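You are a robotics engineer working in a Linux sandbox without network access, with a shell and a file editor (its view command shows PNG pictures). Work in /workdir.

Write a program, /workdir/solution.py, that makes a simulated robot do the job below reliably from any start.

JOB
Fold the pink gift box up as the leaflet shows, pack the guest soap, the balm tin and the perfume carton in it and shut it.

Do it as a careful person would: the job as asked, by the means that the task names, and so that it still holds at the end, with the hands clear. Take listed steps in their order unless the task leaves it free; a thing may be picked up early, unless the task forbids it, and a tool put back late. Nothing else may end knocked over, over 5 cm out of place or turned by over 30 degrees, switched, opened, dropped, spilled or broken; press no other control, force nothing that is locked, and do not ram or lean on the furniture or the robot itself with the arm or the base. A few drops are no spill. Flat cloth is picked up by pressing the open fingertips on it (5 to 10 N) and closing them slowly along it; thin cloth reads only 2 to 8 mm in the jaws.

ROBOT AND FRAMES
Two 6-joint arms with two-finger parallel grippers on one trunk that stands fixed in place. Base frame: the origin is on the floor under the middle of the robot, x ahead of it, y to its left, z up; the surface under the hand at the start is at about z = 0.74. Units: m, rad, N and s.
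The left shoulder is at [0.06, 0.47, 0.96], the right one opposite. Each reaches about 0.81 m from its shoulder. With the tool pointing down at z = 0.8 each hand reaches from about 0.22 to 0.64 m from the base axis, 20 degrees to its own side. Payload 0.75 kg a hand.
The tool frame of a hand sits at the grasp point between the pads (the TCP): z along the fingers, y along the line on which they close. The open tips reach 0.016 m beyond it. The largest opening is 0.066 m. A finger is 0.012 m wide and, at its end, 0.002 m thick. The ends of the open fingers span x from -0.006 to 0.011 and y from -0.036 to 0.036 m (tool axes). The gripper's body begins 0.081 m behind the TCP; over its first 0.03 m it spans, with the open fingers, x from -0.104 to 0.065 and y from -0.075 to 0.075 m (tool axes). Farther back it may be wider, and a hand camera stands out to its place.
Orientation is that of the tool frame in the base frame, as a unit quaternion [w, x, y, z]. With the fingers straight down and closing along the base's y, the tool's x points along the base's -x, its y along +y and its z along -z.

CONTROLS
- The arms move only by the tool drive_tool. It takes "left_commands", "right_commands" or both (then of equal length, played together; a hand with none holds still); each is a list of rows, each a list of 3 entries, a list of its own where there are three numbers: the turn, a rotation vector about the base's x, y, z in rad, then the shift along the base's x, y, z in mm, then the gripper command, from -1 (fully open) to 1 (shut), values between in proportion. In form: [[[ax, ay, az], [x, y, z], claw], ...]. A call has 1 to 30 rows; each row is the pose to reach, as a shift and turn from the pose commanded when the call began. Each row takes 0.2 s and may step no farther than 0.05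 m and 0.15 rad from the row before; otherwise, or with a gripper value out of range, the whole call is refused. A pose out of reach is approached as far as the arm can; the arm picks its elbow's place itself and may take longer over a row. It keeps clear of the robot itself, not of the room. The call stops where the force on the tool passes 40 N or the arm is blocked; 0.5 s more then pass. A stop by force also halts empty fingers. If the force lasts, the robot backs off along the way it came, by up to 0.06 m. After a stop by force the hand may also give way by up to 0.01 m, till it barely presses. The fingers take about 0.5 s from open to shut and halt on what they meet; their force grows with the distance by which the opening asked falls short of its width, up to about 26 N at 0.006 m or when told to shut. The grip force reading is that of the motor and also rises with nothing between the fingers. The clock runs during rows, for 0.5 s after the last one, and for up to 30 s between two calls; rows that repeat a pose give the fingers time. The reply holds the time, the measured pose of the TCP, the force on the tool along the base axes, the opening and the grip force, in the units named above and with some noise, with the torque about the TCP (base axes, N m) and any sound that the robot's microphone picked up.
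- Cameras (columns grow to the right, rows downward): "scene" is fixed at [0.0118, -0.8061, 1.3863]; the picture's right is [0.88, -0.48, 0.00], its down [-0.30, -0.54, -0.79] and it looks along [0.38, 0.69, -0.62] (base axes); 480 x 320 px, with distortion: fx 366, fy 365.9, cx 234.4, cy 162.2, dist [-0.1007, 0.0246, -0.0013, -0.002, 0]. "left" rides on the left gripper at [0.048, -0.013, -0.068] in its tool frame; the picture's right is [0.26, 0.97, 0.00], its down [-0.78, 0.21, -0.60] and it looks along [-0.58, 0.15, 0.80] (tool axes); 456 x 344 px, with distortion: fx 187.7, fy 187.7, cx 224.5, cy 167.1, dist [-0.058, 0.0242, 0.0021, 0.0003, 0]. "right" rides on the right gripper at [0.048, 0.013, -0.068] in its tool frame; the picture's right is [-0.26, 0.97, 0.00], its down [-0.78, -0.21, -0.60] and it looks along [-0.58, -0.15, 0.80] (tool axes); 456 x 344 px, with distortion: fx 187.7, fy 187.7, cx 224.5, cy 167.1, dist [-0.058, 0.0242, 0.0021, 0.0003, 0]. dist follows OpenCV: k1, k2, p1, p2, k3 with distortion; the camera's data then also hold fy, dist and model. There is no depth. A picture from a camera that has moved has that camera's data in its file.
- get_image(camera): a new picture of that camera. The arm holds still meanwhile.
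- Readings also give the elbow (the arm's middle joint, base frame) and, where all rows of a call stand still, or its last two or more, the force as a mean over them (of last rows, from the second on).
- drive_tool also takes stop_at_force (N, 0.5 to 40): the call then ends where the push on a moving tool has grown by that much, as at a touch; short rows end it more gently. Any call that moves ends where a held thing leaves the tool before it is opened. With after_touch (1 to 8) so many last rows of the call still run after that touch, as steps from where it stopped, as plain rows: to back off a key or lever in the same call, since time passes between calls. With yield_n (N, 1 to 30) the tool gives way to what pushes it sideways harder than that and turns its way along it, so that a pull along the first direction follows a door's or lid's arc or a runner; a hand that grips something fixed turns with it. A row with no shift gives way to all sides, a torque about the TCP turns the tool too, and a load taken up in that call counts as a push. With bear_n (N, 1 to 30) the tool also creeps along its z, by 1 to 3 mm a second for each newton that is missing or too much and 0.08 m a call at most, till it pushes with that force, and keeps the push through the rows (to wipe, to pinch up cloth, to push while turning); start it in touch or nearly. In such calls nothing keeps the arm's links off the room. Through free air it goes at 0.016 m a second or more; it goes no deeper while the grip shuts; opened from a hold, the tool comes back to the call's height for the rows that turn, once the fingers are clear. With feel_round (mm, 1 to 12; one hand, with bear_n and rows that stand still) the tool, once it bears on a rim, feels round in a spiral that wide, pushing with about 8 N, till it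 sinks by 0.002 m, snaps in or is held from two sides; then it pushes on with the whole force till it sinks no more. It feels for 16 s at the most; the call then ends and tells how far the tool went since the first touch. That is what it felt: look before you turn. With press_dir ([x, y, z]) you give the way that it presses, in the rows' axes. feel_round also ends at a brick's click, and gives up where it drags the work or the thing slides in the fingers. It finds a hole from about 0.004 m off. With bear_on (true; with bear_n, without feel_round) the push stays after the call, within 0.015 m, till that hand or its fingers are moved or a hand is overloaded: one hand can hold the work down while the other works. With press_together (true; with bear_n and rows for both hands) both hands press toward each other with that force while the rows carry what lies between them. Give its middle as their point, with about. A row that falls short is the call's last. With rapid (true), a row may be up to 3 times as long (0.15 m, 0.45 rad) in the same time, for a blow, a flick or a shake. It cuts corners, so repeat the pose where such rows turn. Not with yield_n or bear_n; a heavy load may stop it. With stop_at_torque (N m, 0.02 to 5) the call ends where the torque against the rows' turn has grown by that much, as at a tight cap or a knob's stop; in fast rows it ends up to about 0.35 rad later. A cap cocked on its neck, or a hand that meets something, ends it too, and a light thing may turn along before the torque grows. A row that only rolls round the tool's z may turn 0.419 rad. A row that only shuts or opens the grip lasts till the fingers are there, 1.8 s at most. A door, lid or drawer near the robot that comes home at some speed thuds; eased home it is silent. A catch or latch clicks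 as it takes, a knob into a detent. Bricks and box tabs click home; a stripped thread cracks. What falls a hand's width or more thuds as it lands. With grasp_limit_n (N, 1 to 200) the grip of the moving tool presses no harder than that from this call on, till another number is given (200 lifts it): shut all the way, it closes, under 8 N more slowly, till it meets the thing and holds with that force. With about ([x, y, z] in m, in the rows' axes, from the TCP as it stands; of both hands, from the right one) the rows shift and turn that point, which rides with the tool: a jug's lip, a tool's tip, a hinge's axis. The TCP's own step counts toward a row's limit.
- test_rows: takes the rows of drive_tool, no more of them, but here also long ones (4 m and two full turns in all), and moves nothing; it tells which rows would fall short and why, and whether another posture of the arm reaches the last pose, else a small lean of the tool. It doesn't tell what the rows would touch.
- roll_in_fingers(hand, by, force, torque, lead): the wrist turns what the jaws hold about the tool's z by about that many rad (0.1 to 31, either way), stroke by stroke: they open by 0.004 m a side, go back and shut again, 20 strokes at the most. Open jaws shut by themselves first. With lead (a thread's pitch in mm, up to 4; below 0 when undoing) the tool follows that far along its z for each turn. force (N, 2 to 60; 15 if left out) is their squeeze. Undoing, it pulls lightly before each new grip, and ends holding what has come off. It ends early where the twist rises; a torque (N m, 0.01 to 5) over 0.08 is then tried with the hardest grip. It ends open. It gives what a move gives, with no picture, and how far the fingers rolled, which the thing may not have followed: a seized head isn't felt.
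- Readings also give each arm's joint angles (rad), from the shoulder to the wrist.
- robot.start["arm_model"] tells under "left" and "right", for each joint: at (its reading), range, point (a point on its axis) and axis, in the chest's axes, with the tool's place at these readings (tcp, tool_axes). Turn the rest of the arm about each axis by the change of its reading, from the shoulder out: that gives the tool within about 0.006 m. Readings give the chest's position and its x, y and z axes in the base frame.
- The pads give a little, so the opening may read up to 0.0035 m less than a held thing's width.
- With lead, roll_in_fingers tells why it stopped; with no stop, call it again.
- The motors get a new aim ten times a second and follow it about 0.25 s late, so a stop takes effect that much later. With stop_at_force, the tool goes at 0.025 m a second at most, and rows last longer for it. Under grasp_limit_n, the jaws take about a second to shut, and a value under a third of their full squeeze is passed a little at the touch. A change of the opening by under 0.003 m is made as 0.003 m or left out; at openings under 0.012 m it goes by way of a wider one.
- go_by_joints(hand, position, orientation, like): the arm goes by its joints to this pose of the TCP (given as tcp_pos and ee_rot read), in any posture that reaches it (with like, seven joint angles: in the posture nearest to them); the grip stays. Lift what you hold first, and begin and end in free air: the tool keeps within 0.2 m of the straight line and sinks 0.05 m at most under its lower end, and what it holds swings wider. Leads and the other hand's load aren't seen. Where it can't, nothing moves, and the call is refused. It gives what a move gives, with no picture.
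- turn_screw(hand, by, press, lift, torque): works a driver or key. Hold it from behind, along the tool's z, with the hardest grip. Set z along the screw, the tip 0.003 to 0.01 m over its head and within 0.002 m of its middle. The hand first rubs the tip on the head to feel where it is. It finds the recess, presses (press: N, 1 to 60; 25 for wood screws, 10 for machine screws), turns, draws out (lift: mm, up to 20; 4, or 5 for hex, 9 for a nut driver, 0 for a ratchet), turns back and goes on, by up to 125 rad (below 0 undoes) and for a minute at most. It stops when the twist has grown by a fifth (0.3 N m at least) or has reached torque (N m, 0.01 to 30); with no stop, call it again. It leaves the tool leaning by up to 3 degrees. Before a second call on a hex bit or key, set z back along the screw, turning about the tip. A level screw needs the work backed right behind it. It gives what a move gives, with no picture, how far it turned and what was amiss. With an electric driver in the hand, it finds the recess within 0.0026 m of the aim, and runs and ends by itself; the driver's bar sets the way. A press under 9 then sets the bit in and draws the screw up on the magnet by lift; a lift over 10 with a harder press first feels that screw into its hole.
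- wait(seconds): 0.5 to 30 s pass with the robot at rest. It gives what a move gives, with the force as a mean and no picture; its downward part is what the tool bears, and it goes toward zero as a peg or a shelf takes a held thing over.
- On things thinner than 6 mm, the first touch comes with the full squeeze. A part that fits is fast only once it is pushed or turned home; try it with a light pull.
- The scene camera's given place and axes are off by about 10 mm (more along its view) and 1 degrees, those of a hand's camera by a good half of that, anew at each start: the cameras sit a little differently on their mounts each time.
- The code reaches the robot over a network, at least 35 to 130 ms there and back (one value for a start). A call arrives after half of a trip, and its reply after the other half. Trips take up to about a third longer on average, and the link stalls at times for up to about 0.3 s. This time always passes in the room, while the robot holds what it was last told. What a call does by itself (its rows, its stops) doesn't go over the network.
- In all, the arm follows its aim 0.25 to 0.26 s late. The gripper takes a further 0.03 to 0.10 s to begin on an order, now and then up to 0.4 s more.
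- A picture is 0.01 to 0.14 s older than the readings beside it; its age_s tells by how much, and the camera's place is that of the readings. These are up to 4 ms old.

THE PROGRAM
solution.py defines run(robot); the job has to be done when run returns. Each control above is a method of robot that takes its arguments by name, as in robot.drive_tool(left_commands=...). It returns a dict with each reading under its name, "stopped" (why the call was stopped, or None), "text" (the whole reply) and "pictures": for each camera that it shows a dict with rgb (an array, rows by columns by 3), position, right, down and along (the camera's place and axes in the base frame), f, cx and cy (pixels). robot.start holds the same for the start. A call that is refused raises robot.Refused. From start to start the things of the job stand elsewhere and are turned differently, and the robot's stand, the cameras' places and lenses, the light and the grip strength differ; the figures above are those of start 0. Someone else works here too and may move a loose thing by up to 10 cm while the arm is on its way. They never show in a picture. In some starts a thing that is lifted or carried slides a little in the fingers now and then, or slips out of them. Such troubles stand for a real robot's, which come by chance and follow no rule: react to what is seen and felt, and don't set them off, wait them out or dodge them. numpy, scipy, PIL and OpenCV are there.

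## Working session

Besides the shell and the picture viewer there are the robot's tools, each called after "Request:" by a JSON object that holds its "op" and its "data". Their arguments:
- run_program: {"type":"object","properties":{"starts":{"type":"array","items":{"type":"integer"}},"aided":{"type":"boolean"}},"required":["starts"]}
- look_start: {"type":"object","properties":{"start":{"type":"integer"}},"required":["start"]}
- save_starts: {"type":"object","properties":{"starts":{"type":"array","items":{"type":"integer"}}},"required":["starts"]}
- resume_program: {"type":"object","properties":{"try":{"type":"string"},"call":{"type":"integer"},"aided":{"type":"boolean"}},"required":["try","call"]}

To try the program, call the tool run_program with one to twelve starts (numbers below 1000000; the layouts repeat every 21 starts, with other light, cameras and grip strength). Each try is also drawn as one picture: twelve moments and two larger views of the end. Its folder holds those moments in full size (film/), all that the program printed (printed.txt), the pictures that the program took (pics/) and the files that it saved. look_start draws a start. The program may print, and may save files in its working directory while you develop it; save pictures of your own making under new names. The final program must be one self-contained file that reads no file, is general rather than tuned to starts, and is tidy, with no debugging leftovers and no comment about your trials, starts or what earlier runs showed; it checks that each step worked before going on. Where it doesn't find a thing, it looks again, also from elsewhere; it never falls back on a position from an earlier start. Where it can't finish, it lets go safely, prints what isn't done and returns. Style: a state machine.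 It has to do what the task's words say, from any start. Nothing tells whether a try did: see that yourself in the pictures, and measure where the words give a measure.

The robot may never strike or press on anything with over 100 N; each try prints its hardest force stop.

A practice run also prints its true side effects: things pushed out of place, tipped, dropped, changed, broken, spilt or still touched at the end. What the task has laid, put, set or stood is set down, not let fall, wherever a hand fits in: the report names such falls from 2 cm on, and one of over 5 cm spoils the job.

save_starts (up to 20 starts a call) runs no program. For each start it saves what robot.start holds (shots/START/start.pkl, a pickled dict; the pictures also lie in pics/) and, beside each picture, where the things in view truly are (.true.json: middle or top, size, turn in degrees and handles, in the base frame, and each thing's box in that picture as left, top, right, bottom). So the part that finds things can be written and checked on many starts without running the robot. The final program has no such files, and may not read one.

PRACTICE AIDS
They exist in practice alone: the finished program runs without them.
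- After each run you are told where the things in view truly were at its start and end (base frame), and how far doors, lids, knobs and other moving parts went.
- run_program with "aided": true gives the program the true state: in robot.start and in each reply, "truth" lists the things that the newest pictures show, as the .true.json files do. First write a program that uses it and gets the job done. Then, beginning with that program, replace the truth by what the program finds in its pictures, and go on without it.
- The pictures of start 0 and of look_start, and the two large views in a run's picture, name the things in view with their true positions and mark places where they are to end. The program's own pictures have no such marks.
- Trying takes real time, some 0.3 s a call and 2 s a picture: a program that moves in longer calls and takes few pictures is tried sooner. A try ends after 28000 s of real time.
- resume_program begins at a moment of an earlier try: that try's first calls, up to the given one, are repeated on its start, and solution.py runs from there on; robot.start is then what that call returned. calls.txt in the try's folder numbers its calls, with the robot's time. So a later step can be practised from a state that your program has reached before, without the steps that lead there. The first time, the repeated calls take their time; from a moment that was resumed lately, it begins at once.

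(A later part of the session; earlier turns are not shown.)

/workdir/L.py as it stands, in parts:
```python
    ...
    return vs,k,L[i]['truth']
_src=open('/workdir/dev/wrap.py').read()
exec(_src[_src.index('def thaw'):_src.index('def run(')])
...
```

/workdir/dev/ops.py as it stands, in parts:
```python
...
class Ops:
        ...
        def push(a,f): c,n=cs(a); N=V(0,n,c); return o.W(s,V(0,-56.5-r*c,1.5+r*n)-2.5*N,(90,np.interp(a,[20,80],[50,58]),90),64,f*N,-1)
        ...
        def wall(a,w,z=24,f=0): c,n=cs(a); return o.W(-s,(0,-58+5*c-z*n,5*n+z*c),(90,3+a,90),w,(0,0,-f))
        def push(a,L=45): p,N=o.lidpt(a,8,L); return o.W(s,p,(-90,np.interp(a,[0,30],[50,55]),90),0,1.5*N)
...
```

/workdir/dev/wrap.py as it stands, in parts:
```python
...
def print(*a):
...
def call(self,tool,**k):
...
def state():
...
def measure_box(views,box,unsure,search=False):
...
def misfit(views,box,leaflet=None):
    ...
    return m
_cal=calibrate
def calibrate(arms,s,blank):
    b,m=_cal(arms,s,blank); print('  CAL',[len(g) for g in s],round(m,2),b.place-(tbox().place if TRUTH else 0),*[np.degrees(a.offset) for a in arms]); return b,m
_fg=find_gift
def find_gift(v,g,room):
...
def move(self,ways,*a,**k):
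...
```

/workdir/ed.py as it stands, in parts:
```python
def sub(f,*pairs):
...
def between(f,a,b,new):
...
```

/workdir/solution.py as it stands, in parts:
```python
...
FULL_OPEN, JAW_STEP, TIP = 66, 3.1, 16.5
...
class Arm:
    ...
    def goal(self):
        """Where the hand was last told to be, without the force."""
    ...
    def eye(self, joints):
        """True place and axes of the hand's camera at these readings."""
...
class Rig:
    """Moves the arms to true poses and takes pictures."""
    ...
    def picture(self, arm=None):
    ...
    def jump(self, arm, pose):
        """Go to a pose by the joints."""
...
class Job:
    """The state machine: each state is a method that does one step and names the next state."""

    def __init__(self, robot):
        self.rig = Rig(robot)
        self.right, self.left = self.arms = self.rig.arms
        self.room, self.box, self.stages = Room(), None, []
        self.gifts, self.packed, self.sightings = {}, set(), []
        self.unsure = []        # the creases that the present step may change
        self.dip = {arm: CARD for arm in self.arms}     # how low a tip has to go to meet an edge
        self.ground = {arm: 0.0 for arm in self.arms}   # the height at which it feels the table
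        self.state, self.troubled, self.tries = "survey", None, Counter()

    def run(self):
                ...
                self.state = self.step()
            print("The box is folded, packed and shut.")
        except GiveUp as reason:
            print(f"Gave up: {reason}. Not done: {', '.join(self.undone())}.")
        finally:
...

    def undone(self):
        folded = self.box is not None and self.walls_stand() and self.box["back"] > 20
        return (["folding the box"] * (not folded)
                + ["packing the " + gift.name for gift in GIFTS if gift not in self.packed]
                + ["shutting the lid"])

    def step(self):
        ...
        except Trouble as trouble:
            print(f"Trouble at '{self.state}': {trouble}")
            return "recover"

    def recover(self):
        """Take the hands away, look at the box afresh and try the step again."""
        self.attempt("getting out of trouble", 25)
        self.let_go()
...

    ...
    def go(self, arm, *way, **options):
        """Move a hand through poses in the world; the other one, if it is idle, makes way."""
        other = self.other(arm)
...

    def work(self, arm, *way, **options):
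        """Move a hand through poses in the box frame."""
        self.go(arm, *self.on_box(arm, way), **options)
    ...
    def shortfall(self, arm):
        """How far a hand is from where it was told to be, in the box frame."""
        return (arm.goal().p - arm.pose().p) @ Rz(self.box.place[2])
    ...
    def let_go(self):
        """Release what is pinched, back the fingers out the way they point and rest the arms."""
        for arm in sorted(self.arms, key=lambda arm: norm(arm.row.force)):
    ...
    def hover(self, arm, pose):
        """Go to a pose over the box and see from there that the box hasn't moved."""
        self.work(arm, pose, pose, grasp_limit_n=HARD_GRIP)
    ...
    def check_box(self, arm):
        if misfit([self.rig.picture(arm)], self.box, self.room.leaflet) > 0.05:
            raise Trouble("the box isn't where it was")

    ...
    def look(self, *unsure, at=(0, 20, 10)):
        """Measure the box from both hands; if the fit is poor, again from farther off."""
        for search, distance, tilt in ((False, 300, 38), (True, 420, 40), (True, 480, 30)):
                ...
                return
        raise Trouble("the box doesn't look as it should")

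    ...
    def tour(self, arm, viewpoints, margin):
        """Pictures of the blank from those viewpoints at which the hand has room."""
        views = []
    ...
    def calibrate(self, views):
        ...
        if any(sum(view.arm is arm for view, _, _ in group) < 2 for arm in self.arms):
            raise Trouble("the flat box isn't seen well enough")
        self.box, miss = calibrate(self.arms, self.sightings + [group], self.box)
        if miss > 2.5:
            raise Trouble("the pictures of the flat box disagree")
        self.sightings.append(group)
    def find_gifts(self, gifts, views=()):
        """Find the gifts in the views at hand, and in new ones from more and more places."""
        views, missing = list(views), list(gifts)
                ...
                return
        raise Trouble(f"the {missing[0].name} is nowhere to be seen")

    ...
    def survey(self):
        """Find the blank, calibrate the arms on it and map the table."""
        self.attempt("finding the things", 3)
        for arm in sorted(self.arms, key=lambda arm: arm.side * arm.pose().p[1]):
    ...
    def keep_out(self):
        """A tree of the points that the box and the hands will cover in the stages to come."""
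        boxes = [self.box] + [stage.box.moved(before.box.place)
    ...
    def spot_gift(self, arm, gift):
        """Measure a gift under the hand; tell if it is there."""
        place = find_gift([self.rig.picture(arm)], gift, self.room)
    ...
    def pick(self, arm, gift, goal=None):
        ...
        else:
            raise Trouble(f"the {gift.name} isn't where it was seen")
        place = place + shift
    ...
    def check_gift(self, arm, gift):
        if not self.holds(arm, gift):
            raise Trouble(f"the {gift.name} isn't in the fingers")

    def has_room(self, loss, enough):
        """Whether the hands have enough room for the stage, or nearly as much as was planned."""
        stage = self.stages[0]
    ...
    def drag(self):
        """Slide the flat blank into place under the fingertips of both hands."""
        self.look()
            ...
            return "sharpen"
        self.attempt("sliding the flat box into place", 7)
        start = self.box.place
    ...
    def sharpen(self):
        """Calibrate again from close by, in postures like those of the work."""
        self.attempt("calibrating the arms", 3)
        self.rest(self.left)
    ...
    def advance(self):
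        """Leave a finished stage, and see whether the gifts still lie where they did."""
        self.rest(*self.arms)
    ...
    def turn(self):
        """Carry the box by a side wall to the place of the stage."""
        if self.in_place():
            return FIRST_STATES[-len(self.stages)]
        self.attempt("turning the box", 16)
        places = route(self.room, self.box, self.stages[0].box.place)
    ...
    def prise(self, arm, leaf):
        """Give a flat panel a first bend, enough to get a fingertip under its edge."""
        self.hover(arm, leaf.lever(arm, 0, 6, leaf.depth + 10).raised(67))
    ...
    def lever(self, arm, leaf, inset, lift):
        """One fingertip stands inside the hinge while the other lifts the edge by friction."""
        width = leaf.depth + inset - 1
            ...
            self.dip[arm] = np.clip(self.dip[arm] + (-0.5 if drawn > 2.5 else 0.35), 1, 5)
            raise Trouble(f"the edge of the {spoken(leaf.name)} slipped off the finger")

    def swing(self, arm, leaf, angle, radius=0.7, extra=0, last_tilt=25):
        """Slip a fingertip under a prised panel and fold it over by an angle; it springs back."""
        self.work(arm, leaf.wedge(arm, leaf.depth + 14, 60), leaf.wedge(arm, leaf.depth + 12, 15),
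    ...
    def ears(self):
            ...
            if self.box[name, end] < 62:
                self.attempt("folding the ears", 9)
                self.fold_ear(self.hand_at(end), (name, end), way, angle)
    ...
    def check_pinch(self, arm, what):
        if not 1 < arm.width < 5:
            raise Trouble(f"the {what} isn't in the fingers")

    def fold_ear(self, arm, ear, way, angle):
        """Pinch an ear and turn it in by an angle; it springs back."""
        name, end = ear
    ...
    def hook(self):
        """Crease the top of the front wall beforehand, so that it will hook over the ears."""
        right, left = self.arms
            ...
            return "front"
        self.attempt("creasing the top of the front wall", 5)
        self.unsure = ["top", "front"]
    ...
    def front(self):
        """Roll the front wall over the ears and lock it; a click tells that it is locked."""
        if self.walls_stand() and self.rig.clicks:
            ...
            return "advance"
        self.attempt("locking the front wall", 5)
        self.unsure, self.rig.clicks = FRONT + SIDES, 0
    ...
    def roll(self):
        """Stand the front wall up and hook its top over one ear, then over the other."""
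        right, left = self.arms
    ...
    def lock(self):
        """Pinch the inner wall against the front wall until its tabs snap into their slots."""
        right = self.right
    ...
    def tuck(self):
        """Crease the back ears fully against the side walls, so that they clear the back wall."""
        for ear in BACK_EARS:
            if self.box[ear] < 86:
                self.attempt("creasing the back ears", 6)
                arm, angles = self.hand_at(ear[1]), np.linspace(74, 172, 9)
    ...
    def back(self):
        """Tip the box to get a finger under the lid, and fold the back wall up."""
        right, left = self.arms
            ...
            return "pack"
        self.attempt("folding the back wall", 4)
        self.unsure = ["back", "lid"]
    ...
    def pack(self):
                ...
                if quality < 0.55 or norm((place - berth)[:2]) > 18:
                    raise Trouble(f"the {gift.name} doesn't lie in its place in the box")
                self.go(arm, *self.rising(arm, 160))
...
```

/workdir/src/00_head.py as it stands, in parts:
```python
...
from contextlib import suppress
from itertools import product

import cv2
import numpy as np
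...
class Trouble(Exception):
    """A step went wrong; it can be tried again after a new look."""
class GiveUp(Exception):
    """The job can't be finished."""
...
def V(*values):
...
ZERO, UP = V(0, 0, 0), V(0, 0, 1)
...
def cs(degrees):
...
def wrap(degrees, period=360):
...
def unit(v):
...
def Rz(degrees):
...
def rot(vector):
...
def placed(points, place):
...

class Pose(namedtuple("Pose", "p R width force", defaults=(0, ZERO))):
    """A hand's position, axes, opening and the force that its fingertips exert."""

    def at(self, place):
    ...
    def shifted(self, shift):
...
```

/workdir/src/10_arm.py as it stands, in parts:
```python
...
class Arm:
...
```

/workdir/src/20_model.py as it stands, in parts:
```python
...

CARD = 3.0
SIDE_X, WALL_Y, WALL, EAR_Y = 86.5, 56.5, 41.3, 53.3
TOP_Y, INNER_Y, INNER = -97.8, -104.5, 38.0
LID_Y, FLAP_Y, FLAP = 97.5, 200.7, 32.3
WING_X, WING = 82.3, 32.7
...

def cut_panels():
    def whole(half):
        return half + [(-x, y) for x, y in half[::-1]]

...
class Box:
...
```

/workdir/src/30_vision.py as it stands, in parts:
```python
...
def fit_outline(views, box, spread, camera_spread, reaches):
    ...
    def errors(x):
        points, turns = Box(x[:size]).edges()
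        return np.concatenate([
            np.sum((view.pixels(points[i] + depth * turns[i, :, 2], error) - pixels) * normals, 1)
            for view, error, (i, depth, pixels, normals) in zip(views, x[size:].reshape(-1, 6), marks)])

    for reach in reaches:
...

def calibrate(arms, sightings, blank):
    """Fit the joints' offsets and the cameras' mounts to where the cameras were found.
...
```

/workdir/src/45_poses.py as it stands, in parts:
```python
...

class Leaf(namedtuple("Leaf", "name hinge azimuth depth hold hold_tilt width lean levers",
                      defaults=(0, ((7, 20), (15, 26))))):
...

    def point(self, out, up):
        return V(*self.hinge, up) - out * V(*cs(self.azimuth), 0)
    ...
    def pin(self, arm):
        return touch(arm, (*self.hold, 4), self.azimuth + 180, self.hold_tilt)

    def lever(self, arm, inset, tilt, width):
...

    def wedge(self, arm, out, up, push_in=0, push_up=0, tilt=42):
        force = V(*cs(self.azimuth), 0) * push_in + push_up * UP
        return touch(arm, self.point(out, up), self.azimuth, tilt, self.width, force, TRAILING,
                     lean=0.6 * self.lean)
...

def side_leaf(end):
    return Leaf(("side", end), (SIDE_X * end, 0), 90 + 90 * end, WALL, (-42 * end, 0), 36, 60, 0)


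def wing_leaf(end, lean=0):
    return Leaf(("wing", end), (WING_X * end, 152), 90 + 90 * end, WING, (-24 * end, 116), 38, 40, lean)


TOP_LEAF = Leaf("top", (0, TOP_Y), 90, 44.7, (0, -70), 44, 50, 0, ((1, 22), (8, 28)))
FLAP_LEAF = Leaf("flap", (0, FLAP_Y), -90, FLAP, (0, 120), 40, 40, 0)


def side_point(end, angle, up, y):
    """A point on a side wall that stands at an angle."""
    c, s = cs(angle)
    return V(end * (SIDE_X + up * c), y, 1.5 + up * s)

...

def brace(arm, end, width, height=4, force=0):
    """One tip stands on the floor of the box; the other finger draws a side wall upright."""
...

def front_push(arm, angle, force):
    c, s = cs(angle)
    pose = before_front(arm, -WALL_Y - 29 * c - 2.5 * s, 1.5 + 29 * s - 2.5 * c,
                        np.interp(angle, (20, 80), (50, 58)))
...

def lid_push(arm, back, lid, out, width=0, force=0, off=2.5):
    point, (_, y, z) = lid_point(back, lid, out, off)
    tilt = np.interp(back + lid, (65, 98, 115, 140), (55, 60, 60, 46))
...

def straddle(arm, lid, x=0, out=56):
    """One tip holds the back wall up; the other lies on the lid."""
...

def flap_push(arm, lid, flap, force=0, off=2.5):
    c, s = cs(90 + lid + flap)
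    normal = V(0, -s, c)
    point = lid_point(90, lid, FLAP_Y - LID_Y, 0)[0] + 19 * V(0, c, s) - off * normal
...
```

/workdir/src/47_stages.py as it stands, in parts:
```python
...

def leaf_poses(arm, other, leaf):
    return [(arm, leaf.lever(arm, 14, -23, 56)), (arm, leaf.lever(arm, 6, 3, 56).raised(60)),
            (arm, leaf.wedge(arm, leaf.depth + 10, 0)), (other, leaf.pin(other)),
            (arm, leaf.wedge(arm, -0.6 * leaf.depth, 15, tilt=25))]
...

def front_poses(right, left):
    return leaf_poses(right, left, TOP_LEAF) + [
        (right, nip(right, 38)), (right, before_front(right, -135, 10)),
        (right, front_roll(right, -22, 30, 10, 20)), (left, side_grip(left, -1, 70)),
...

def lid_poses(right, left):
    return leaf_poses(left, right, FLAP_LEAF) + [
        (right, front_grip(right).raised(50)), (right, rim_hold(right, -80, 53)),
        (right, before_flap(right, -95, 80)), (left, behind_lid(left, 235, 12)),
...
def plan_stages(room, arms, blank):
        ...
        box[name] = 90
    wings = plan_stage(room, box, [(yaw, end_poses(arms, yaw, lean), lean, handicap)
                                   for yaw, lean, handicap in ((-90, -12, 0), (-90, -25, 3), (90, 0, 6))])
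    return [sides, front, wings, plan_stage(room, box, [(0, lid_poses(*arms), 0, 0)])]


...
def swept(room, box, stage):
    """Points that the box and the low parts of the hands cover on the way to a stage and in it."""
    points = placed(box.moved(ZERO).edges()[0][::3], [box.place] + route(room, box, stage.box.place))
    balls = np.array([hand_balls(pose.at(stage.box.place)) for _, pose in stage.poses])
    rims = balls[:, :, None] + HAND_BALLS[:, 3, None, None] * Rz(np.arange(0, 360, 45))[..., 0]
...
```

Request:
{"op": "resume_program", "data": {"try": "058_start6", "call": 323, "aided": true}}

```text
start 6: the program ran to its end; ended at 1051 s after 114 calls; force stops 0; side effects: none; picture: runs/061_start6/film.png
truly, at the start (base frame, m): pink gift box middle [0.341, -0.109, 0.741], turned -76.0 degrees; guest soap middle [0.434, 0.21, 0.749], turned -133.0 degrees; pink gift box inside top [0.342, -0.109, 0.743], turned -76.0 degrees; balm tin middle [0.296, 0.112, 0.749], turned -87.0 degrees; perfume carton middle [0.32, -0.297, 0.75], turned -170.0 degrees; pink gift box right back ear middle [0.441, -0.195, 0.741], turned to 0.0 degrees (shut 90.0, open 0.0); pink gift box right side middle [0.366, -0.213, 0.741], turned to 0.0 degrees (shut 90.0, open 0.0); pink gift box right lid wing middle [0.511, -0.167, 0.741], turned to 0.0 degrees (shut 90.0, open 0.0); pink gift box left side middle [0.315, -0.005, 0.741], turned to 0.0 degrees (shut 90.0, open 0.0); pink gift box left front ear middle [0.239, -0.024, 0.741], turned to -0.0 degrees (shut 90.0, open 0.0); pink gift box left back ear middle [0.39, 0.013, 0.741], turned to 0.0 degrees (shut 90.0, open 0.0); pink gift box right front ear middle [0.29, -0.232, 0.741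], turned to -0.0 degrees (shut 90.0, open 0.0); gift box leaflet middle [0.705, -0.141, 0.873], turned -94.0 degrees; pink gift box left lid wing middle [0.465, 0.021, 0.741], turned to 0.0 degrees (shut 90.0, open 0.0); pink gift box front wall middle [0.266, -0.128, 0.741], turned to -0.0 degrees (shut 90.0, open 0.0); pink gift box back wall middle [0.416, -0.091, 0.741], turned to -0.0 degrees (shut 90.0, open 0.0)
truly, at the end (base frame, m): pink gift box middle [0.366, 0.002, 0.742], turned -85.0 degrees; guest soap middle [0.518, 0.306, 0.749], turned -89.0 degrees; pink gift box inside top [0.368, 0.002, 0.743], turned -85.0 degrees; balm tin middle [0.282, 0.261, 0.749], turned -173.0 degrees; perfume carton middle [0.33, -0.337, 0.75], turned -135.0 degrees; pink gift box left lid wing middle [0.509, 0.112, 0.742], turned to 0.1 degrees (shut 90.0, open 0.0); pink gift box left back ear middle [0.41, 0.069, 0.762], turned to 100.7 degrees (shut 90.0, open 0.0); pink gift box lid middle [0.515, 0.015, 0.741], turned to 0.0 degrees (shut 90.0, open 0.0); pink gift box lid flap middle [0.583, 0.021, 0.742], turned to 0.1 degrees (shut 90.0, open 0.0); pink gift box back wall middle [0.443, 0.009, 0.742], turned to -0.0 degrees (shut 90.0, open 0.0); pink gift box left side middle [0.359, 0.088, 0.762], turned to 90.4 degrees (shut 90.0, open 0.0); pink gift box right back ear middle [0.422, -0.057, 0.762], turned to 96.8 degrees (shut 90.0, open 0.0); pink gift box right lid wing middle [0.526, -0.081, 0.742], turned to 1.0 degrees (shut 90.0, open 0.0); pink gift box inner wall middle [0.317, -0.002, 0.763], turned to 97.5 degrees (shut 90.0, open 0.0); pink gift box wall top middle [0.313, -0.002, 0.783], turned to 81.4 degrees (shut 90.0, open 0.0); pink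 gift box front wall middle [0.31, -0.003, 0.762], turned to 89.3 degrees (shut 90.0, open 0.0)
truly, parts that move: pink gift box right back ear turns from 90 (shut) to 0 (open) degrees: 0 at the start, -4.7 to 172 on the way, 96.8 at the end; pink gift box right side turns from 90 (shut) to 0 (open) degrees: 0 at the start, 0 to 137.6 on the way, 89.7 at the end; pink gift box right lid wing turns from 90 (shut) to 0 (open) degrees: 0 at the start, 0 to 15.8 on the way, 1 at the end; pink gift box left side turns from 90 (shut) to 0 (open) degrees: 0 at the start, 0 to 138.5 on the way, 90.4 at the end; pink gift box left front ear turns from 90 (shut) to 0 (open) degrees: -0 at the start, -6 to 145.5 on the way, 89.5 at the end; pink gift box left back ear turns from 90 (shut) to 0 (open) degrees: 0 at the start, -6 to 172 on the way, 100.7 at the end; pink gift box right front ear turns from 90 (shut) to 0 (open) degrees: -0 at the start, -4.7 to 148.2 on the way, 89.5 at the end; pink gift box left lid wing turns from 90 (shut) to 0 (open) degrees: 0 at the start, 0 to 14.7 on the way, 0.1 at the end
T left g17 OK12 w35.3>32 d-0.2 | OK14 w35.0>34 d0.5 | OK15 w36.2>34 d-0.3 | --0 w35.9>15 d4.3* [366.   2. -85.]
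calls 438 pics 0 cpu 2 clock 1050.7
```

```bash
cd /workdir; grep -h "^T " runs/060_start13/detail.txt runs/061_start6/detail.txt
```

```text
T right g12 OK13 w37.8>37 d2.4 | OK14 w38.1>37 d1.4 | OK15 w37.8>36 d2.2 | OK14 w35.8>31 d2.7* [359.   2. -89.]
T right g14 OK13 w37.4>37 d0.4 | OK16 w37.1>36 d0.9 | OK17 w36.5>35 d0.4 | OK13 w35.2>30 d5.1* [363.   7. -87.]
T right g17 OK14 w37.8>35 d1.2 | OK17 w36.5>35 d1.3 | OK17 w37.1>34 d2.0 | OK17 w34.9>31 d4.6* [368.  14. -86.]
T left g12 OK13 w36.8>36 d0.1 | OK15 w37.4>36 d0.9 | OK14 w37.8>37 d0.8 | OK13 w34.9>31 d3.5* [372.  11. -87.]
T left g14 --0 w35.2>15 d0.3 | OK15 w38.1>37 d1.4 | OK16 w36.8>36 d2.1 | OK16 w35.5>31 d3.4* [379.   8. -87.]
T left g17 OK12 w35.8>31 d-0.0 | OK15 w37.1>35 d1.6 | OK16 w36.5>31 d0.9 | OK15 w36.2>31 d4.0 [384.   0. -89.]
T right g12 --1 w37.4>19 d0.1 | OK14 w37.4>37 d1.2 | OK15 w37.7>37 d2.3 | OK14 w35.6>32 d4.9* [342.   3. -88.]
T right g14 OK13 w37.4>37 d1.4 | OK15 w37.6>37 d1.7 | OK15 w37.6>36 d0.7 | OK15 w35.4>33 d4.0* [346.   9. -86.]
T right g17 OK13 w37.8>34 d1.4 | OK14 w37.7>31 d1.9 | OK16 w37.7>33 d2.3 | OK13 w35.0>31 d4.9* [352.  19. -84.]
T left g12 OK12 w35.2>34 d-1.2 | OK14 w35.8>34 d-0.7 | OK15 w37.0>36 d0.5 | --0 w35.8>18 d3.2* [356.  16. -85.]
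T left g14 OK13 w35.9>35 d-0.4 | OK11 w35.3>34 d-0.2 | OK15 w37.4>34 d0.4 | --0 w35.5>17 d3.4* [360.  13. -85.]
T left g17 OK12 w35.3>32 d-0.2 | OK14 w35.0>34 d0.5 | OK15 w36.2>34 d-0.3 | --0 w35.9>15 d4.3* [366.   2. -85.]
```

```bash
cd /workdir && cp -r src src_058; awk 'length>100 {print FILENAME": "FNR": "length}' src/*.py | awk -F: '{c[$1]++} END {for (k in c) print k, c[k]}'; python3 -m pyflakes --version; python3 -m black --version; python3 - <<'E'
import re,glob,ast
s=''.join(open(f).read() for f in sorted(glob.glob('src/*.py')))
t=ast.parse(s)
names=set()
for n in ast.walk(t):
    if isinstance(n,(ast.FunctionDef,ast.ClassDef)): names.add(n.name)
for n in t.body:
    if isinstance(n,ast.Assign):
        for x in ast.walk(n.targets[0]):
            if isinstance(x,ast.Name): names.add(x.id)
print([n for n in names if len(re.findall(r'\b'+n+r'\b',s))<2])
for n in ast.walk(t):
    if isinstance(n,ast.FunctionDef):
        used={x.id for x in ast.walk(n) if isinstance(x,ast.Name) and isinstance(x.ctx,ast.Load)}
        st={x.id for x in ast.walk(n) if isinstance(x,ast.Name) and isinstance(x.ctx,ast.Store)}|{a.arg for a in n.args.args}
        if st-used-{'_','self'}: print(n.name,st-used-{'_','self'})
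E
awk 'length>100 {print FILENAME": "FNR": "$0}' src/[0-4]*.py
```

```text
src/45_poses.py 3
src/40_plan.py 1
src/30_vision.py 11
src/50_job.py 26
src/47_stages.py 5
['__setitem__', '__getitem__', 'WINGS', 'INNER']
calibrate {'blank'}
brace {'arm'}
src/30_vision.py: 23:     cv2.drawContours(solid, cv2.findContours(solid, cv2.RETR_EXTERNAL, cv2.CHAIN_APPROX_SIMPLE)[0], -1, 1, -1)
src/30_vision.py: 48:         self.table = (red - blue < np.minimum(0.15, 0.22 + 0.15 * light)) & (red < 0.13) & (light > -1.1)
src/30_vision.py: 57:         self.blobs = {SOAP: cream, TIN: cream, CARTON: filled(grown(grown(self.gifts[CARTON], 2), -2))}
src/30_vision.py: 64:         return self.project((points - self.eye - error[3:]) @ rot(np.radians(error[:3])) @ self.axes)
src/30_vision.py: 119:     shift = steps[6:-6][best[1]] + (0.25 * (before - after) / (before + after - 2 * here - 1e-6))[best]
src/30_vision.py: 176:             for view, error, (i, depth, pixels, normals) in zip(views, x[size:].reshape(-1, 6), marks)])
src/30_vision.py: 206:     _, errors, matches = fit_outline([view], blank, 0 * blank.values, (4, 20) if view.arm else (1, 15),
src/30_vision.py: 232:         place = max((values[:3] + shift for shift in shifts), key=lambda p: score(np.r_[p, values[3:]]))
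src/30_vision.py: 233:         return np.r_[climb(lambda p: score(np.r_[p, values[3:]]), place, (12, 12, 4))[1], values[3:]]
src/30_vision.py: 344:     """The outline of the table top as far as it has been seen: rows (a, b, c) of a x + b y + c < 0."""
src/30_vision.py: 362:     support, place = max((climb(score, start, (8, 8, 12), 5) for start in starts), key=lambda f: f[0])
src/40_plan.py: 45:         return beyond((z * depth - x * height) / np.hypot(depth, height), np.abs(y) - half, z - height)
src/45_poses.py: 41:         return self.wedge(arm, radius * c + 2 * s, 1.5 + radius * s - 2 * c, force * s, force * c, tilt)
src/45_poses.py: 49:     return Leaf(("wing", end), (WING_X * end, 152), 90 + 90 * end, WING, (-24 * end, 116), 38, 40, lean)
src/45_poses.py: 78:     return touch(arm, point, 90 + 90 * end, 2, 56 * s + 3 * c + spare, roll=-arm.side * end * angle / 2)
src/47_stages.py: 25:             poses += [(arm, ear_grip(arm, end, way, angle)) for way in (1, -1) for angle in (0, 160)]
src/47_stages.py: 55:         places = V(*product(range(260, 500, 10), range(-120, 121, 15), range(yaw - 28, yaw + 29, 7)))
src/47_stages.py: 83:                                    for yaw, lean, handicap in ((-90, -12, 0), (-90, -25, 3), (90, 0, 6))])
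src/47_stages.py: 98:         places.append(tries[np.argmax(2 * np.minimum(gap, min(25, 100 * t)) - norm(detours, axis=1))])
src/47_stages.py: 117:     points = placed(box.moved(ZERO).edges()[0][::3], [box.place] + route(room, box, stage.box.place))
python3.13: No module named pyflakes
python3.13: No module named black
```

```bash
cd /workdir && grep -B3 -A2 -E "STOP.*held.*put" runs/05[3-8]_start*/detail.txt | sed 's/runs\///; s/\/detail.txt//' | cut -c1-150; grep -B3 "isn't in the fingers" runs/05[3-8]_start*/detail.txt | grep -E "put:" | cut -c1-150
```

```text
056_start17-  GIFT guest soap [499.1 360.7  44. ] [-0.9  0.7  0. ]
056_start17-.422 pick:1477 l[87.9 374.5 7.3] e[-2. 0.5 -0.4] w60.0 |
056_start17-.423 pick:1478 l[89.2 374.8 6.7] e[-0.8 0.7 -1. ] w41.5 |
056_start17:   STOP stopped in row 8 (left hand): the held thing left the tool; the commanded pose is now the measured one ['pack:1802', 'put:1489', '
056_start17-.425 put:1489 l[75.8 336.4 124.5] e[-0.5 -0.1 2.1] w0.5 |
056_start17-Trouble at 'pack': stopped in row 8 (left hand): the held thing left the tool; the commanded pose is now the measured one
--
057_start40-  GIFT guest soap [553.3 261.2 -79.8] [11.3 -5.8 -0.8]
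057_start40-.438 pick:1501 l[150.3 285.5 4.8] e[-3.4 2. -3. ] w59.9 |
057_start40-.439 pick:1502 l[150.3 285.5 3.8] e[-3.4 2. -4. ] w41.6 |
057_start40:   STOP stopped in row 8 (left hand): the held thing left the tool; the commanded pose is now the measured one ['pack:1863', 'put:1513', '
057_start40-.441 put:1513 l[141.9 265. 127.9] e[-0.7 -2.7 -0.8] w10.5 |
057_start40-Trouble at 'pack': stopped in row 8 (left hand): the held thing left the tool; the commanded pose is now the measured one
--
057_start8-  GIFT guest soap [304.6 183.    7.2] [-2.4  2.   0.2]
057_start8-.44 pick:1501 l[-199.3 47. 8.5] e[1.3 0.1 0.8] w60.1 |
057_start8-.45 pick:1502 l[-201.4 46. 6.2] e[-0.7 -0.9 -1.5] w41.6 |
057_start8:   STOP stopped in row 5 (left hand): the held thing left the tool; the commanded pose is now the measured one ['clear:1474', 'put:1513', '
057_start8-.47 put:1513 l[-254.7 92.4 24.8] e[2.2 0.9 3.3] w0.0 |
057_start8-Trouble at 'clear': stopped in row 5 (left hand): the held thing left the tool; the commanded pose is now the measured one
--
058_start12-  GIFT guest soap [618.2 242.8 -89.5] [-3.8 -5.2 -0.5]
058_start12-.432 pick:1532 l[237.9 246. 6.5] e[-1.1 -0.6 -1.3] w60.1 |
058_start12-.433 pick:1533 l[235.9 246.6 2.3] e[-3.1 -0. -5.4] w41.4 |
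058_start12:   STOP stopped in row 7 (left hand): the held thing left the tool; the commanded pose is now the measured one ['pack:1906', 'put:1544', '
058_start12-.435 put:1544 l[222.4 231.7 110.1] e[-1.7 -1.8 -4.1] w9.0 |
058_start12-Trouble at 'pack': stopped in row 7 (left hand): the held thing left the tool; the commanded pose is now the measured one
```

```bash
cd /workdir && cat > src/50_job.py <<'E'
# ---------------------------------------------------------------- the job

# Viewpoints (distance, tilt, spin, lean, ahead) from which the arms are calibrated.
HIGH_VIEWS = ((520, 50, 0, 10, 0), (520, 5, -80, 0, 20), (380, 20, -45, 0, 0),
              (330, 15, 0, 10, 0), (400, 35, 50, 10, 0))
LOW_VIEWS = ((290, 38, 0, 0, 0), (250, 55, 0, 5, 0), (230, 30, 45, 5, 0), (220, 8, 80, 0, 0),
             (220, 5, 0, 0, 0), (270, -15, -70, 0, 15), (220, 10, -90, 0, 0), (240, 30, -60, 0, 0))
# Spots (ahead, to the hand's own side) that are looked at when a gift is missing.
SEARCH_SPOTS = (380, 330), (380, 170), (450, 450), (520, 250)

ENDS = 1, -1
SIDES, FRONT_EARS, BACK_EARS = ([(name, end) for end in ENDS]
                                for name in ("side", "front ear", "back ear"))
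FRONT = ["front", "top", "inner"]
LOCKED = dict(zip(SIDES + FRONT_EARS + FRONT, (89, 89, 90, 90, 89, 84, 95)))

FIRST_STATES = "sides", "hook", "tuck", "flap"      # of the four stages
NEED_ROOM = "ears", "hook", "front", "tuck", "wings", "flap", "back", "shut"
HARD_GRIP, EDGE_GRIP, LIGHT_GRIP = 200, 9, 6
PRESS = 22      # a fingertip's push that keeps the box from sliding


class Job:
    """The state machine: each state is a method that does one step and names the next state.

    survey -> clear -> drag -> sharpen -> sides -> ears
    -> advance -> clear -> turn -> hook -> front
    -> advance -> clear -> turn -> tuck -> wings
    -> advance -> clear -> turn -> flap -> back -> pack -> shut -> done

    A state names itself again until it has seen or felt that its step worked.
    Trouble leads to recover, and from there back to the state that had it.
    """

    def __init__(self, robot):
        self.rig = Rig(robot)
        self.right, self.left = self.arms = self.rig.arms
        self.room, self.box, self.stages = Room(), None, []
        self.gifts, self.packed, self.sightings = {}, set(), []
        self.unsure = []        # the creases that the present step may change
        self.dip = {arm: CARD for arm in self.arms}     # how low a tip has to go to meet an edge
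        self.ground = {arm: 0.0 for arm in self.arms}   # the height at which it feels the table
        self.state, self.troubled, self.tries = "survey", None, Counter()

    def run(self):
        try:
            while self.state != "done":
                self.state = self.step()
            print("The box is folded, packed and shut.")
        except GiveUp as reason:
            print(f"Gave up: {reason}. Not done: {', '.join(self.undone())}.")
        finally:
            self.let_go()

    def undone(self):
        folded = self.box is not None and self.walls_stand() and self.box["back"] > 20
        return (["folding the box"] * (not folded)
                + ["packing the " + gift.name for gift in GIFTS if gift not in self.packed]
                + ["shutting the lid"])

    def step(self):
        """Run the present state; a box that has slid out of the hands' room is first put back."""
        if self.state != "recover":
            self.troubled, self.unsure = self.state, []
        try:
            if self.state in NEED_ROOM and not self.has_room(8, 16):
                return "turn"
            return getattr(self, self.state)()
        except Trouble as trouble:
            print(f"Trouble at '{self.state}': {trouble}")
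            return "recover"

    def recover(self):
        """Take the hands away, look at the box afresh and try the step again."""
        self.attempt("getting out of trouble", 25)
        self.let_go()
        if self.troubled != "survey":
            self.look(*self.unsure)
        return self.troubled

    def attempt(self, what, limit):
        """Count a try at something, and give up when there were too many."""
        self.tries[what] += 1
        if self.tries[what] > limit:
            raise GiveUp(f"{limit} tries failed at {what}")

    # ---- moving

    def other(self, arm):
        return self.left if arm is self.right else self.right

    def hand_at(self, end):
        return self.right if facing(self.right, self.box.place[2]) == end else self.left

    def go(self, arm, *way, **options):
        """Move a hand through poses in the world; the other one, if it is idle, makes way."""
        other = self.other(arm)
        balls = np.array([hand_balls(pose) for pose in way])[:, :, None] - hand_balls(other.goal())
        gap = (norm(balls, axis=-1) - HAND_BALLS[:, 3] - HAND_BALLS[:, 3:]).min()
        if gap < 40 and other.goal().p[2] > 130:
            self.rest(other)
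        self.rig.move({arm: way}, **options)

    def work(self, arm, *way, **options):
        """Move a hand through poses in the box frame."""
        self.go(arm, *self.on_box(arm, way), **options)

    def work_both(self, *ways, step):
        self.rig.move({arm: self.on_box(arm, way) for arm, way in zip(self.arms, ways)}, step)

    def on_box(self, arm, way):
        return [pose.at(self.box.place).raised(self.ground[arm]) for pose in way]

    def shortfall(self, arm):
        """How far a hand is from where it was told to be, in the box frame."""
        return (arm.goal().p - arm.pose().p) @ Rz(self.box.place[2])

    def resting(self, arm):
        return viewpoint(arm, V(380, -330 * arm.side, 0), 420, 10, lean=10)

    def rising(self, arm, height=100):
        pose = arm.goal()
        return [pose, pose.raised(max(height - pose.p[2], 0))]

    def rest(self, *arms):
        self.rig.move({arm: self.rising(arm) + [self.resting(arm)] for arm in arms})

    def let_go(self):
        """Release what is pinched, back the fingers out the way they point and rest the arms."""
        for arm in sorted(self.arms, key=lambda arm: norm(arm.row.force)):
            pose = arm.pose().opened(min(arm.width + 12, FULL_OPEN) * (arm.width > 1))
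            ways = [pose.shifted(-70 * pose.R[:, 2]).raised(10), pose.raised(70)]
            if pose.p[2] < 130:
                with suppress(Trouble):
                    away = max(ways, key=lambda way: min(self.room.margin(arm, way), 10))
                    self.rig.move({arm: [pose, pose, pose, away]}, 12)
        for arm in self.arms:
            with suppress(Trouble):
                self.rest(arm)
            with suppress(Trouble):
                self.rig.jump(arm, self.resting(arm))

    def hover(self, arm, pose):
        """Go to a pose over the box and see from there that the box hasn't moved."""
        self.work(arm, pose, pose, grasp_limit_n=HARD_GRIP)
        self.check_box(arm)

    def pin(self, arm, pose, force):
        """Hold the card down with the fingertips."""
        self.hover(arm, pose.raised(70))
        self.work(arm, pose, pose.pushing(z=-force), step=12)

    def check_pinch(self, arm, what):
        if not 1 < arm.width < 5:
            raise Trouble(f"the {what} isn't in the fingers")

    # ---- looking

    def check_box(self, arm):
        if misfit([self.rig.picture(arm)], self.box, self.room.leaflet) > 0.05:
            raise Trouble("the box isn't where it was")

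    def look(self, *unsure, at=(0, 20, 10)):
        """Measure the box from both hands; if the fit is poor, again from farther off."""
        for search, distance, tilt in ((False, 300, 38), (True, 420, 40), (True, 480, 30)):
            target = placed(V(at), self.box.place)[0]
            self.rig.move({arm: self.rising(arm) + [self.outlook(arm, target, distance, tilt)]
                           for arm in self.arms})
            if self.measure([panel.name for panel in PANELS[1:]] if search else unsure, search):
                return
        raise Trouble("the box doesn't look as it should")

    def outlook(self, arm, target, distance, tilt):
        """A viewpoint on the target at which the hand has room."""
        poses = [viewpoint(arm, target, distance, tilt, lean=lean) for lean in (8, 0, 20, -10, 30)]
        return max(poses, key=lambda pose: min(self.room.margin(arm, pose), 30))

    def pictures(self):
        return [self.rig.picture(arm) for arm in self.arms]

    def measure(self, unsure, search=False):
        """Fit the box to new pictures; tell if it fits."""
        views = self.pictures()
        box = measure_box(views, self.box, unsure, search)
        good = misfit(views, box, self.room.leaflet) < 0.04
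        if good:
            self.box = box
        return good

    def tour(self, arm, viewpoints, margin):
        """Pictures of the blank from those viewpoints at which the hand has room."""
        views = []
        for numbers in viewpoints:
            pose = viewpoint(arm, placed(V((0, 25, 0)), self.box.place)[0], *numbers)
            if self.room.margin(arm, pose) > margin:
                self.go(arm, pose, pose)
                views.append(self.rig.picture(arm))
        self.rest(arm)
        return views

    def calibrate(self, views):
        """Calibrate the arms on these and the earlier views of the blank."""
        turn, origin = Rz(self.box.place[2]), self.box.place * V(1, 1, 0)
        group = [(view, (view.eye - origin) @ turn, turn.T @ view.axes)
                 for view in views if locate_camera(view, self.box)]
        if any(sum(view.arm is arm for view, _, _ in group) < 2 for arm in self.arms):
            raise Trouble("the flat box isn't seen well enough")
        self.box, miss = fit_arms(self.arms, self.sightings + [group])
        if miss > 2.5:
            raise Trouble("the pictures of the flat box disagree")
        self.sightings.append(group)

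    def find_gifts(self, missing, views=()):
        """Find the gifts in the views at hand, and in new ones from more and more places."""
        for spot in (None, *SEARCH_SPOTS):
            if spot:
                targets = {arm: V(*spot, 0) * V(1, -arm.side, 1) for arm in self.arms}
                self.rig.move({arm: self.rising(arm, 160) + [self.outlook(arm, target, 420, 10)]
                               for arm, target in targets.items()})
                views = self.pictures()
            found = {gift: find_gift(views, gift, self.room) for gift in missing}
            self.gifts.update({gift: place for gift, place in found.items() if place is not None})
            missing = [gift for gift in missing if found[gift] is None]
            if not missing:
                return
        raise Trouble(f"the {missing[0].name} is nowhere to be seen")

    def spot_gift(self, arm, gift):
        """Measure a gift under the hand; tell if it is there."""
        place = find_gift([self.rig.picture(arm)], gift, self.room)
        if place is not None:
            self.gifts[gift] = place
        return place is not None

    # ---- handling the gifts

    def gift_hand(self, gift):
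        return self.right if gift is CARTON else self.left

    def holds(self, arm, gift):
        return abs(arm.width - gift.width) < 5

    def check_gift(self, arm, gift):
        if not self.holds(arm, gift):
            raise Trouble(f"the {gift.name} isn't in the fingers")

    def pick(self, arm, gift, goal=None):
        """Take a light hold of a gift where it is seen to lie; gives the grip and its frame."""
        for _ in range(4):
            grip, place = choose_grip(self.room, arm, gift, self.gifts[gift], goal)
            self.go(arm, *[grip.at(place).raised(70).opened(FULL_OPEN)] * 2)
            if not self.spot_gift(arm, gift):
                self.find_gifts([gift])
                continue
            shift = wrap(self.gifts[gift] - place, V(1e4, 1e4, 180)) * V(1, 1, gift is not TIN)
            if norm(shift) < 15:
                break
        else:
            raise Trouble(f"the {gift.name} isn't where it was seen")
        pose = grip.at(place + shift)
        self.go(arm, pose.raised(25).opened(FULL_OPEN), pose.opened(gift.width + 18), step=15)
        self.go(arm, pose, pose, pose, grasp_limit_n=LIGHT_GRIP)
        for _ in range(5):
            if arm.width > gift.width + 1:
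                self.rig.call("wait", seconds=0.6)
        self.check_gift(arm, gift)
        return grip, place + shift

    def carry_height(self, gift, start, goal):
        """How high a gift must be lifted for it and the hand to clear what is on the way."""
        others = [placed(gift_corners(g), self.gifts[g]) for g in GIFTS if g is not gift]
        things = np.vstack([self.box.edges()[0]] + others)
        aside = cKDTree(np.linspace(start[:2], goal[:2], 40)).query(things[:, :2])[0]
        headroom = np.interp(aside, (55, 60, 130, 131), (0, 50, 50, 500))
        return 14 + np.max(things[:, 2] - headroom, initial=0)

    def put(self, arm, gift, grip, start, goal, floor=0):
        """Carry a gift to a goal and set it down; in trouble, take it back."""
        lifted = grip.raised(self.carry_height(gift, start, goal))
        try:
            self.go(arm, lifted.at(start), lifted.at(goal), carrying=True, step=20)
            self.check_gift(arm, gift)
            if floor:
                self.check_box(arm)
        except Trouble:
            if self.holds(arm, gift):
                self.go(arm, *self.rising(arm, lifted.p[2]), lifted.at(start))
                self.set_down(arm, grip.at(start), 16)
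            raise
        self.gifts[gift] = goal
        self.set_down(arm, grip.at(goal).raised(floor), 7 if floor else 16)

    def set_down(self, arm, pose, play):
        """Lower a gift, open the jaws by play and lift the hand off it."""
        self.go(arm, pose.raised(6), pose, pose, carrying=True, step=12)
        pose = pose.opened(arm.width + play)
        self.go(arm, pose, pose, pose)
        self.go(arm, pose.raised(50), *[pose.raised(70).opened(FULL_OPEN)] * 3,
                grasp_limit_n=HARD_GRIP)

    def keep_out(self):
        """A tree of the points that the box and the hands will cover in the stages to come."""
        boxes = [self.box] + [stage.box.moved(before.box.place)
                              for before, stage in zip(self.stages, self.stages[1:])]
        return cKDTree(np.vstack([swept(self.room, *pair) for pair in zip(boxes, self.stages)]))

    def put_aside(self, arm, gift, grip, place):
        """Lay a held gift where it is out of the way."""
        others = [self.gifts[other] for other in GIFTS if other is not gift]
        spot = choose_spot(self.room, self.keep_out(), arm, grip, gift, place, others)
        self.put(arm, gift, grip, place, spot)
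        if not self.spot_gift(arm, gift):
            self.find_gifts([gift])
        self.rest(arm)

    # ---- getting ready for a stage

    def survey(self):
        """Find the blank, calibrate the arms on it, map the table and plan the stages."""
        self.attempt("finding the things", 3)
        for arm in sorted(self.arms, key=lambda arm: arm.side * arm.pose().p[1]):
            self.rig.jump(arm, self.resting(arm))
        aside, scene = self.pictures(), self.rig.picture()
        self.rig.move({arm: [viewpoint(arm, V(390, -60, 0), 480, 40, lean=10)]
                       for arm in self.arms})
        views = self.pictures()
        self.box, self.sightings = find_blank(views + [scene]), []
        self.rest(self.left)
        for arm in self.arms:
            views += self.tour(arm, HIGH_VIEWS, 15)
            fit_mount(arm, [view for view in views if view.arm is arm])
        self.calibrate(views)
        views += aside
        for view in views:
            view.eye, view.axes = view.arm.eye(view.joints)
        if locate_camera(scene, self.box):
            views.append(scene)
        self.room = Room(find_table(views))
        self.room.leaflet = find_leaflet(views, self.box, self.room)
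        self.find_gifts(GIFTS, views)
        self.stages = plan_stages(self.room, self.arms, self.box)
        return "clear"

    def clear(self):
        """Put aside any gift that is hard to get at or lies where the box or the hands will be."""
        keep_out = self.keep_out()
        for gift in sorted(GIFTS, key=lambda gift: -self.gifts[gift][0]):
            place, arm = self.gifts[gift], self.gift_hand(gift)
            handy = self.room.margin(arm, gift_grip(arm).at(turned_alike(gift, place))).max() > 20
            if (gift_room(keep_out, gift, place) < 20 or not handy) and self.tries[gift] < 5:
                self.tries[gift] += 1
                self.put_aside(arm, gift, *self.pick(arm, gift))
                return "clear"
        return "drag" if len(self.stages) == len(FIRST_STATES) else "turn"

    def has_room(self, loss, enough):
        """Whether the hands have enough room for the stage, or nearly as much as was planned."""
        stage = self.stages[0]
        planned, actual = (min(self.room.margin(arm, pose.at(place)) for arm, pose in stage.poses)
                           for place in (stage.box.place, self.box.place))
        return actual > min(planned - loss, enough)

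    def in_place(self):
        off = wrap(self.box.place - self.stages[0].box.place, V(1e4, 1e4, 360))
        return self.has_room(5, 20) and norm(off[:2]) < 20 and abs(off[2]) < 6

    def drag(self):
        """Slide the flat blank into place under the fingertips of both hands."""
        self.look()
        if self.in_place():
            return "sharpen"
        self.attempt("sliding the flat box into place", 7)
        start = self.box.place
        places = [place for place in route(self.room, self.box, self.stages[0].box.place)
                  if abs(place[2] - start[2]) < 56]
        turn = places[-1][2] - start[2]
        places = V(start, *places, places[-1] + np.clip(turn, -4, 4) * UP)
        ways = drag_poses(self.room, self.arms, places)
        for arm, poses in ways.items():
            pulls = 4.5 * unit(np.diff([pose.p for pose in poses], axis=0)) - 7 * UP
            self.go(arm, poses[0].raised(40))
            ways[arm] = [poses[0], poses[0].pushing(z=-7), poses[0].pushing(*pulls[0]),
                         *[pose.pushing(*pull) for pose, pull in zip(poses[1:], pulls)],
                         poses[-1].pushing(z=-7), poses[-1], poses[-1].raised(50)]
        self.rig.move(ways, step=12, abreast=True)
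        self.box = self.box.moved(places[-2])
        return "drag"

    def sharpen(self):
        """Calibrate again from close by, in postures like those of the work."""
        self.attempt("calibrating the arms", 3)
        self.rest(self.left)
        self.calibrate([view for arm in self.arms for view in self.tour(arm, LOW_VIEWS, 20)])
        self.look()
        return "sides"

    def advance(self):
        """Leave a finished stage, and see whether the gifts still lie where they did."""
        self.rest(*self.arms)
        views = self.pictures()
        for gift in GIFTS:
            place = find_gift(views, gift, self.room)
            if place is not None and norm((place - self.gifts[gift])[:2]) > 25:
                self.gifts[gift] = place
        self.stages.pop(0)
        return "clear"

    def turn(self):
        """Carry the box by a side wall to the place of the stage."""
        if self.in_place():
            return FIRST_STATES[-len(self.stages)]
        self.attempt("turning the box", 16)
        places = [self.box.place] + route(self.room, self.box, self.stages[0].box.place)
        usual = self.left if wrap((places[1][2] + places[-1][2]) / 2) < 15 else self.right
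        arm, end, grip = max(
            ((arm, end, side_grip(arm, end, self.box["side", end]))
             for arm, end in product((usual, self.other(usual)), (-1, 1))),
            key=lambda choice: min(*self.room.margin(choice[0], choice[2].at(places)), 18))
        self.rest(self.other(arm))
        self.hover(arm, grip.opened(30).raised(50))
        self.work(arm, grip.opened(30), grip, grip, grip, step=20)
        self.check_pinch(arm, "side wall")
        self.go(arm, *[grip.raised(3).at(place) for place in places], step=15)
        self.box = self.box.moved(places[-1])
        self.work(arm, grip, *[grip.opened(30)] * 3, grip.opened(30).raised(50))
        self.look(*[("side", end)] * (not self.walls_stand()))
        return "turn"

    # ---- folding a panel that lies flat

    def fold(self, arm, leaf, angle, extra=0):
        """Crease a panel by swinging it over by an angle, while the other hand pins the box."""
        self.attempt("folding the " + spoken(leaf.name), 10)
        self.unsure = [leaf.name]
        if self.box[leaf.name] < 10:
            self.prise(arm, leaf)
        self.pin(self.other(arm), leaf.pin(self.other(arm)), 18)
        self.swing(arm, leaf, angle, extra=extra)
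        self.box[leaf.name] = sprung_back(angle)
        self.look(leaf.name, at=leaf.sight())

    def prise(self, arm, leaf):
        """Give a flat panel a first bend, enough to get a fingertip under its edge."""
        self.hover(arm, leaf.lever(arm, 0, 6, leaf.depth + 10).raised(67))
        for inset, lift in leaf.levers:
            self.lever(arm, leaf, inset, lift)
        self.box[leaf.name] = 8
        self.look(leaf.name, at=leaf.sight())

    def lever(self, arm, leaf, inset, lift):
        """One fingertip stands inside the hinge while the other lifts the edge by friction."""
        # A leaning finger meets the edge with a corner: it has to dip less and squeeze more.
        dip, squeeze = self.dip[arm] - abs(leaf.lean) / 35, EDGE_GRIP + abs(leaf.lean) / 7
        width = leaf.depth + inset - 1

        def pressing(tilt, opening=0, force=PRESS):
            pose = leaf.lever(arm, inset, tilt, max(width, opening))
            return pose.opened(opening).pushing(z=-force)

        while self.room.margin(arm, pressing(-lift).at(self.box.place)) < 8 and lift > 18:
            lift -= 2
        level = np.degrees(dip / width)
        down = leaf.lever(arm, inset, level, width + 7)
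        self.work(arm, *[down.raised(20)] * 2, down, down.pushing(z=-4), step=8)
        for level in (level, level - 1):
            self.work(arm, *[pressing(level, width - 3, 5)] * 3, grasp_limit_n=squeeze)
            # An outer tip that sticks on the table draws the hand outward as the jaws close.
            drawn = self.shortfall(arm)[:2] @ cs(leaf.azimuth)
            if arm.width + drawn < width + 2.3:
                break
        inset -= np.clip(drawn - 1.5, 0, 5)
        self.ground[arm] = np.clip(self.ground[arm] - 0.6 * (self.shortfall(arm)[2] + 0.5), -2, 3)
        self.work(arm, *[pressing(level, width - 3)] * 3,
                  *map(pressing, np.linspace(level, -lift, 8)))
        held = arm.width > 0.85 * leaf.depth
        free = pressing(-4, width + 7)
        self.work(arm, pressing(-4), free, free, free, free.pushing(), free.pushing().raised(20))
        if not held:
            self.dip[arm] = np.clip(self.dip[arm] + (-0.5 if drawn > 2 else 0.35), 1, 5)
            raise Trouble(f"the edge of the {spoken(leaf.name)} slipped off the finger")

    def swing(self, arm, leaf, angle, radius=0.7, extra=0, last_tilt=25):
        """Slip a fingertip under a prised panel and fold it over by an angle; it springs back."""
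        depth = leaf.depth
        self.work(arm, leaf.wedge(arm, depth + 14, 60), leaf.wedge(arm, depth + 12, 15),
                  grasp_limit_n=HARD_GRIP)
        self.work(arm, leaf.wedge(arm, depth + 10, 2.8), leaf.wedge(arm, depth - 10, 2.8, 1.5),
                  step=5)
        way = []
        for a in np.linspace(20, angle, 14):
            force = 1.5 + a / 60 + np.interp(a, (130, 145), (0, extra))
            tilt = np.interp(a, (50, 110), (42, last_tilt))
            way.append(leaf.under(arm, a, radius * depth, force, tilt))
        self.work(arm, *way[:5], step=8)
        shifts = np.linspace(np.clip(self.shortfall(arm), -8, 8), ZERO, 10)
        self.work(arm, *map(Pose.shifted, way[4:], shifts), step=8)
        self.work(arm, *[pose.pushing() for pose in way[:1:-1]], leaf.wedge(arm, depth + 10, 70),
                  step=15)

    # ---- first stage: the side walls and their ears

    def sides(self):
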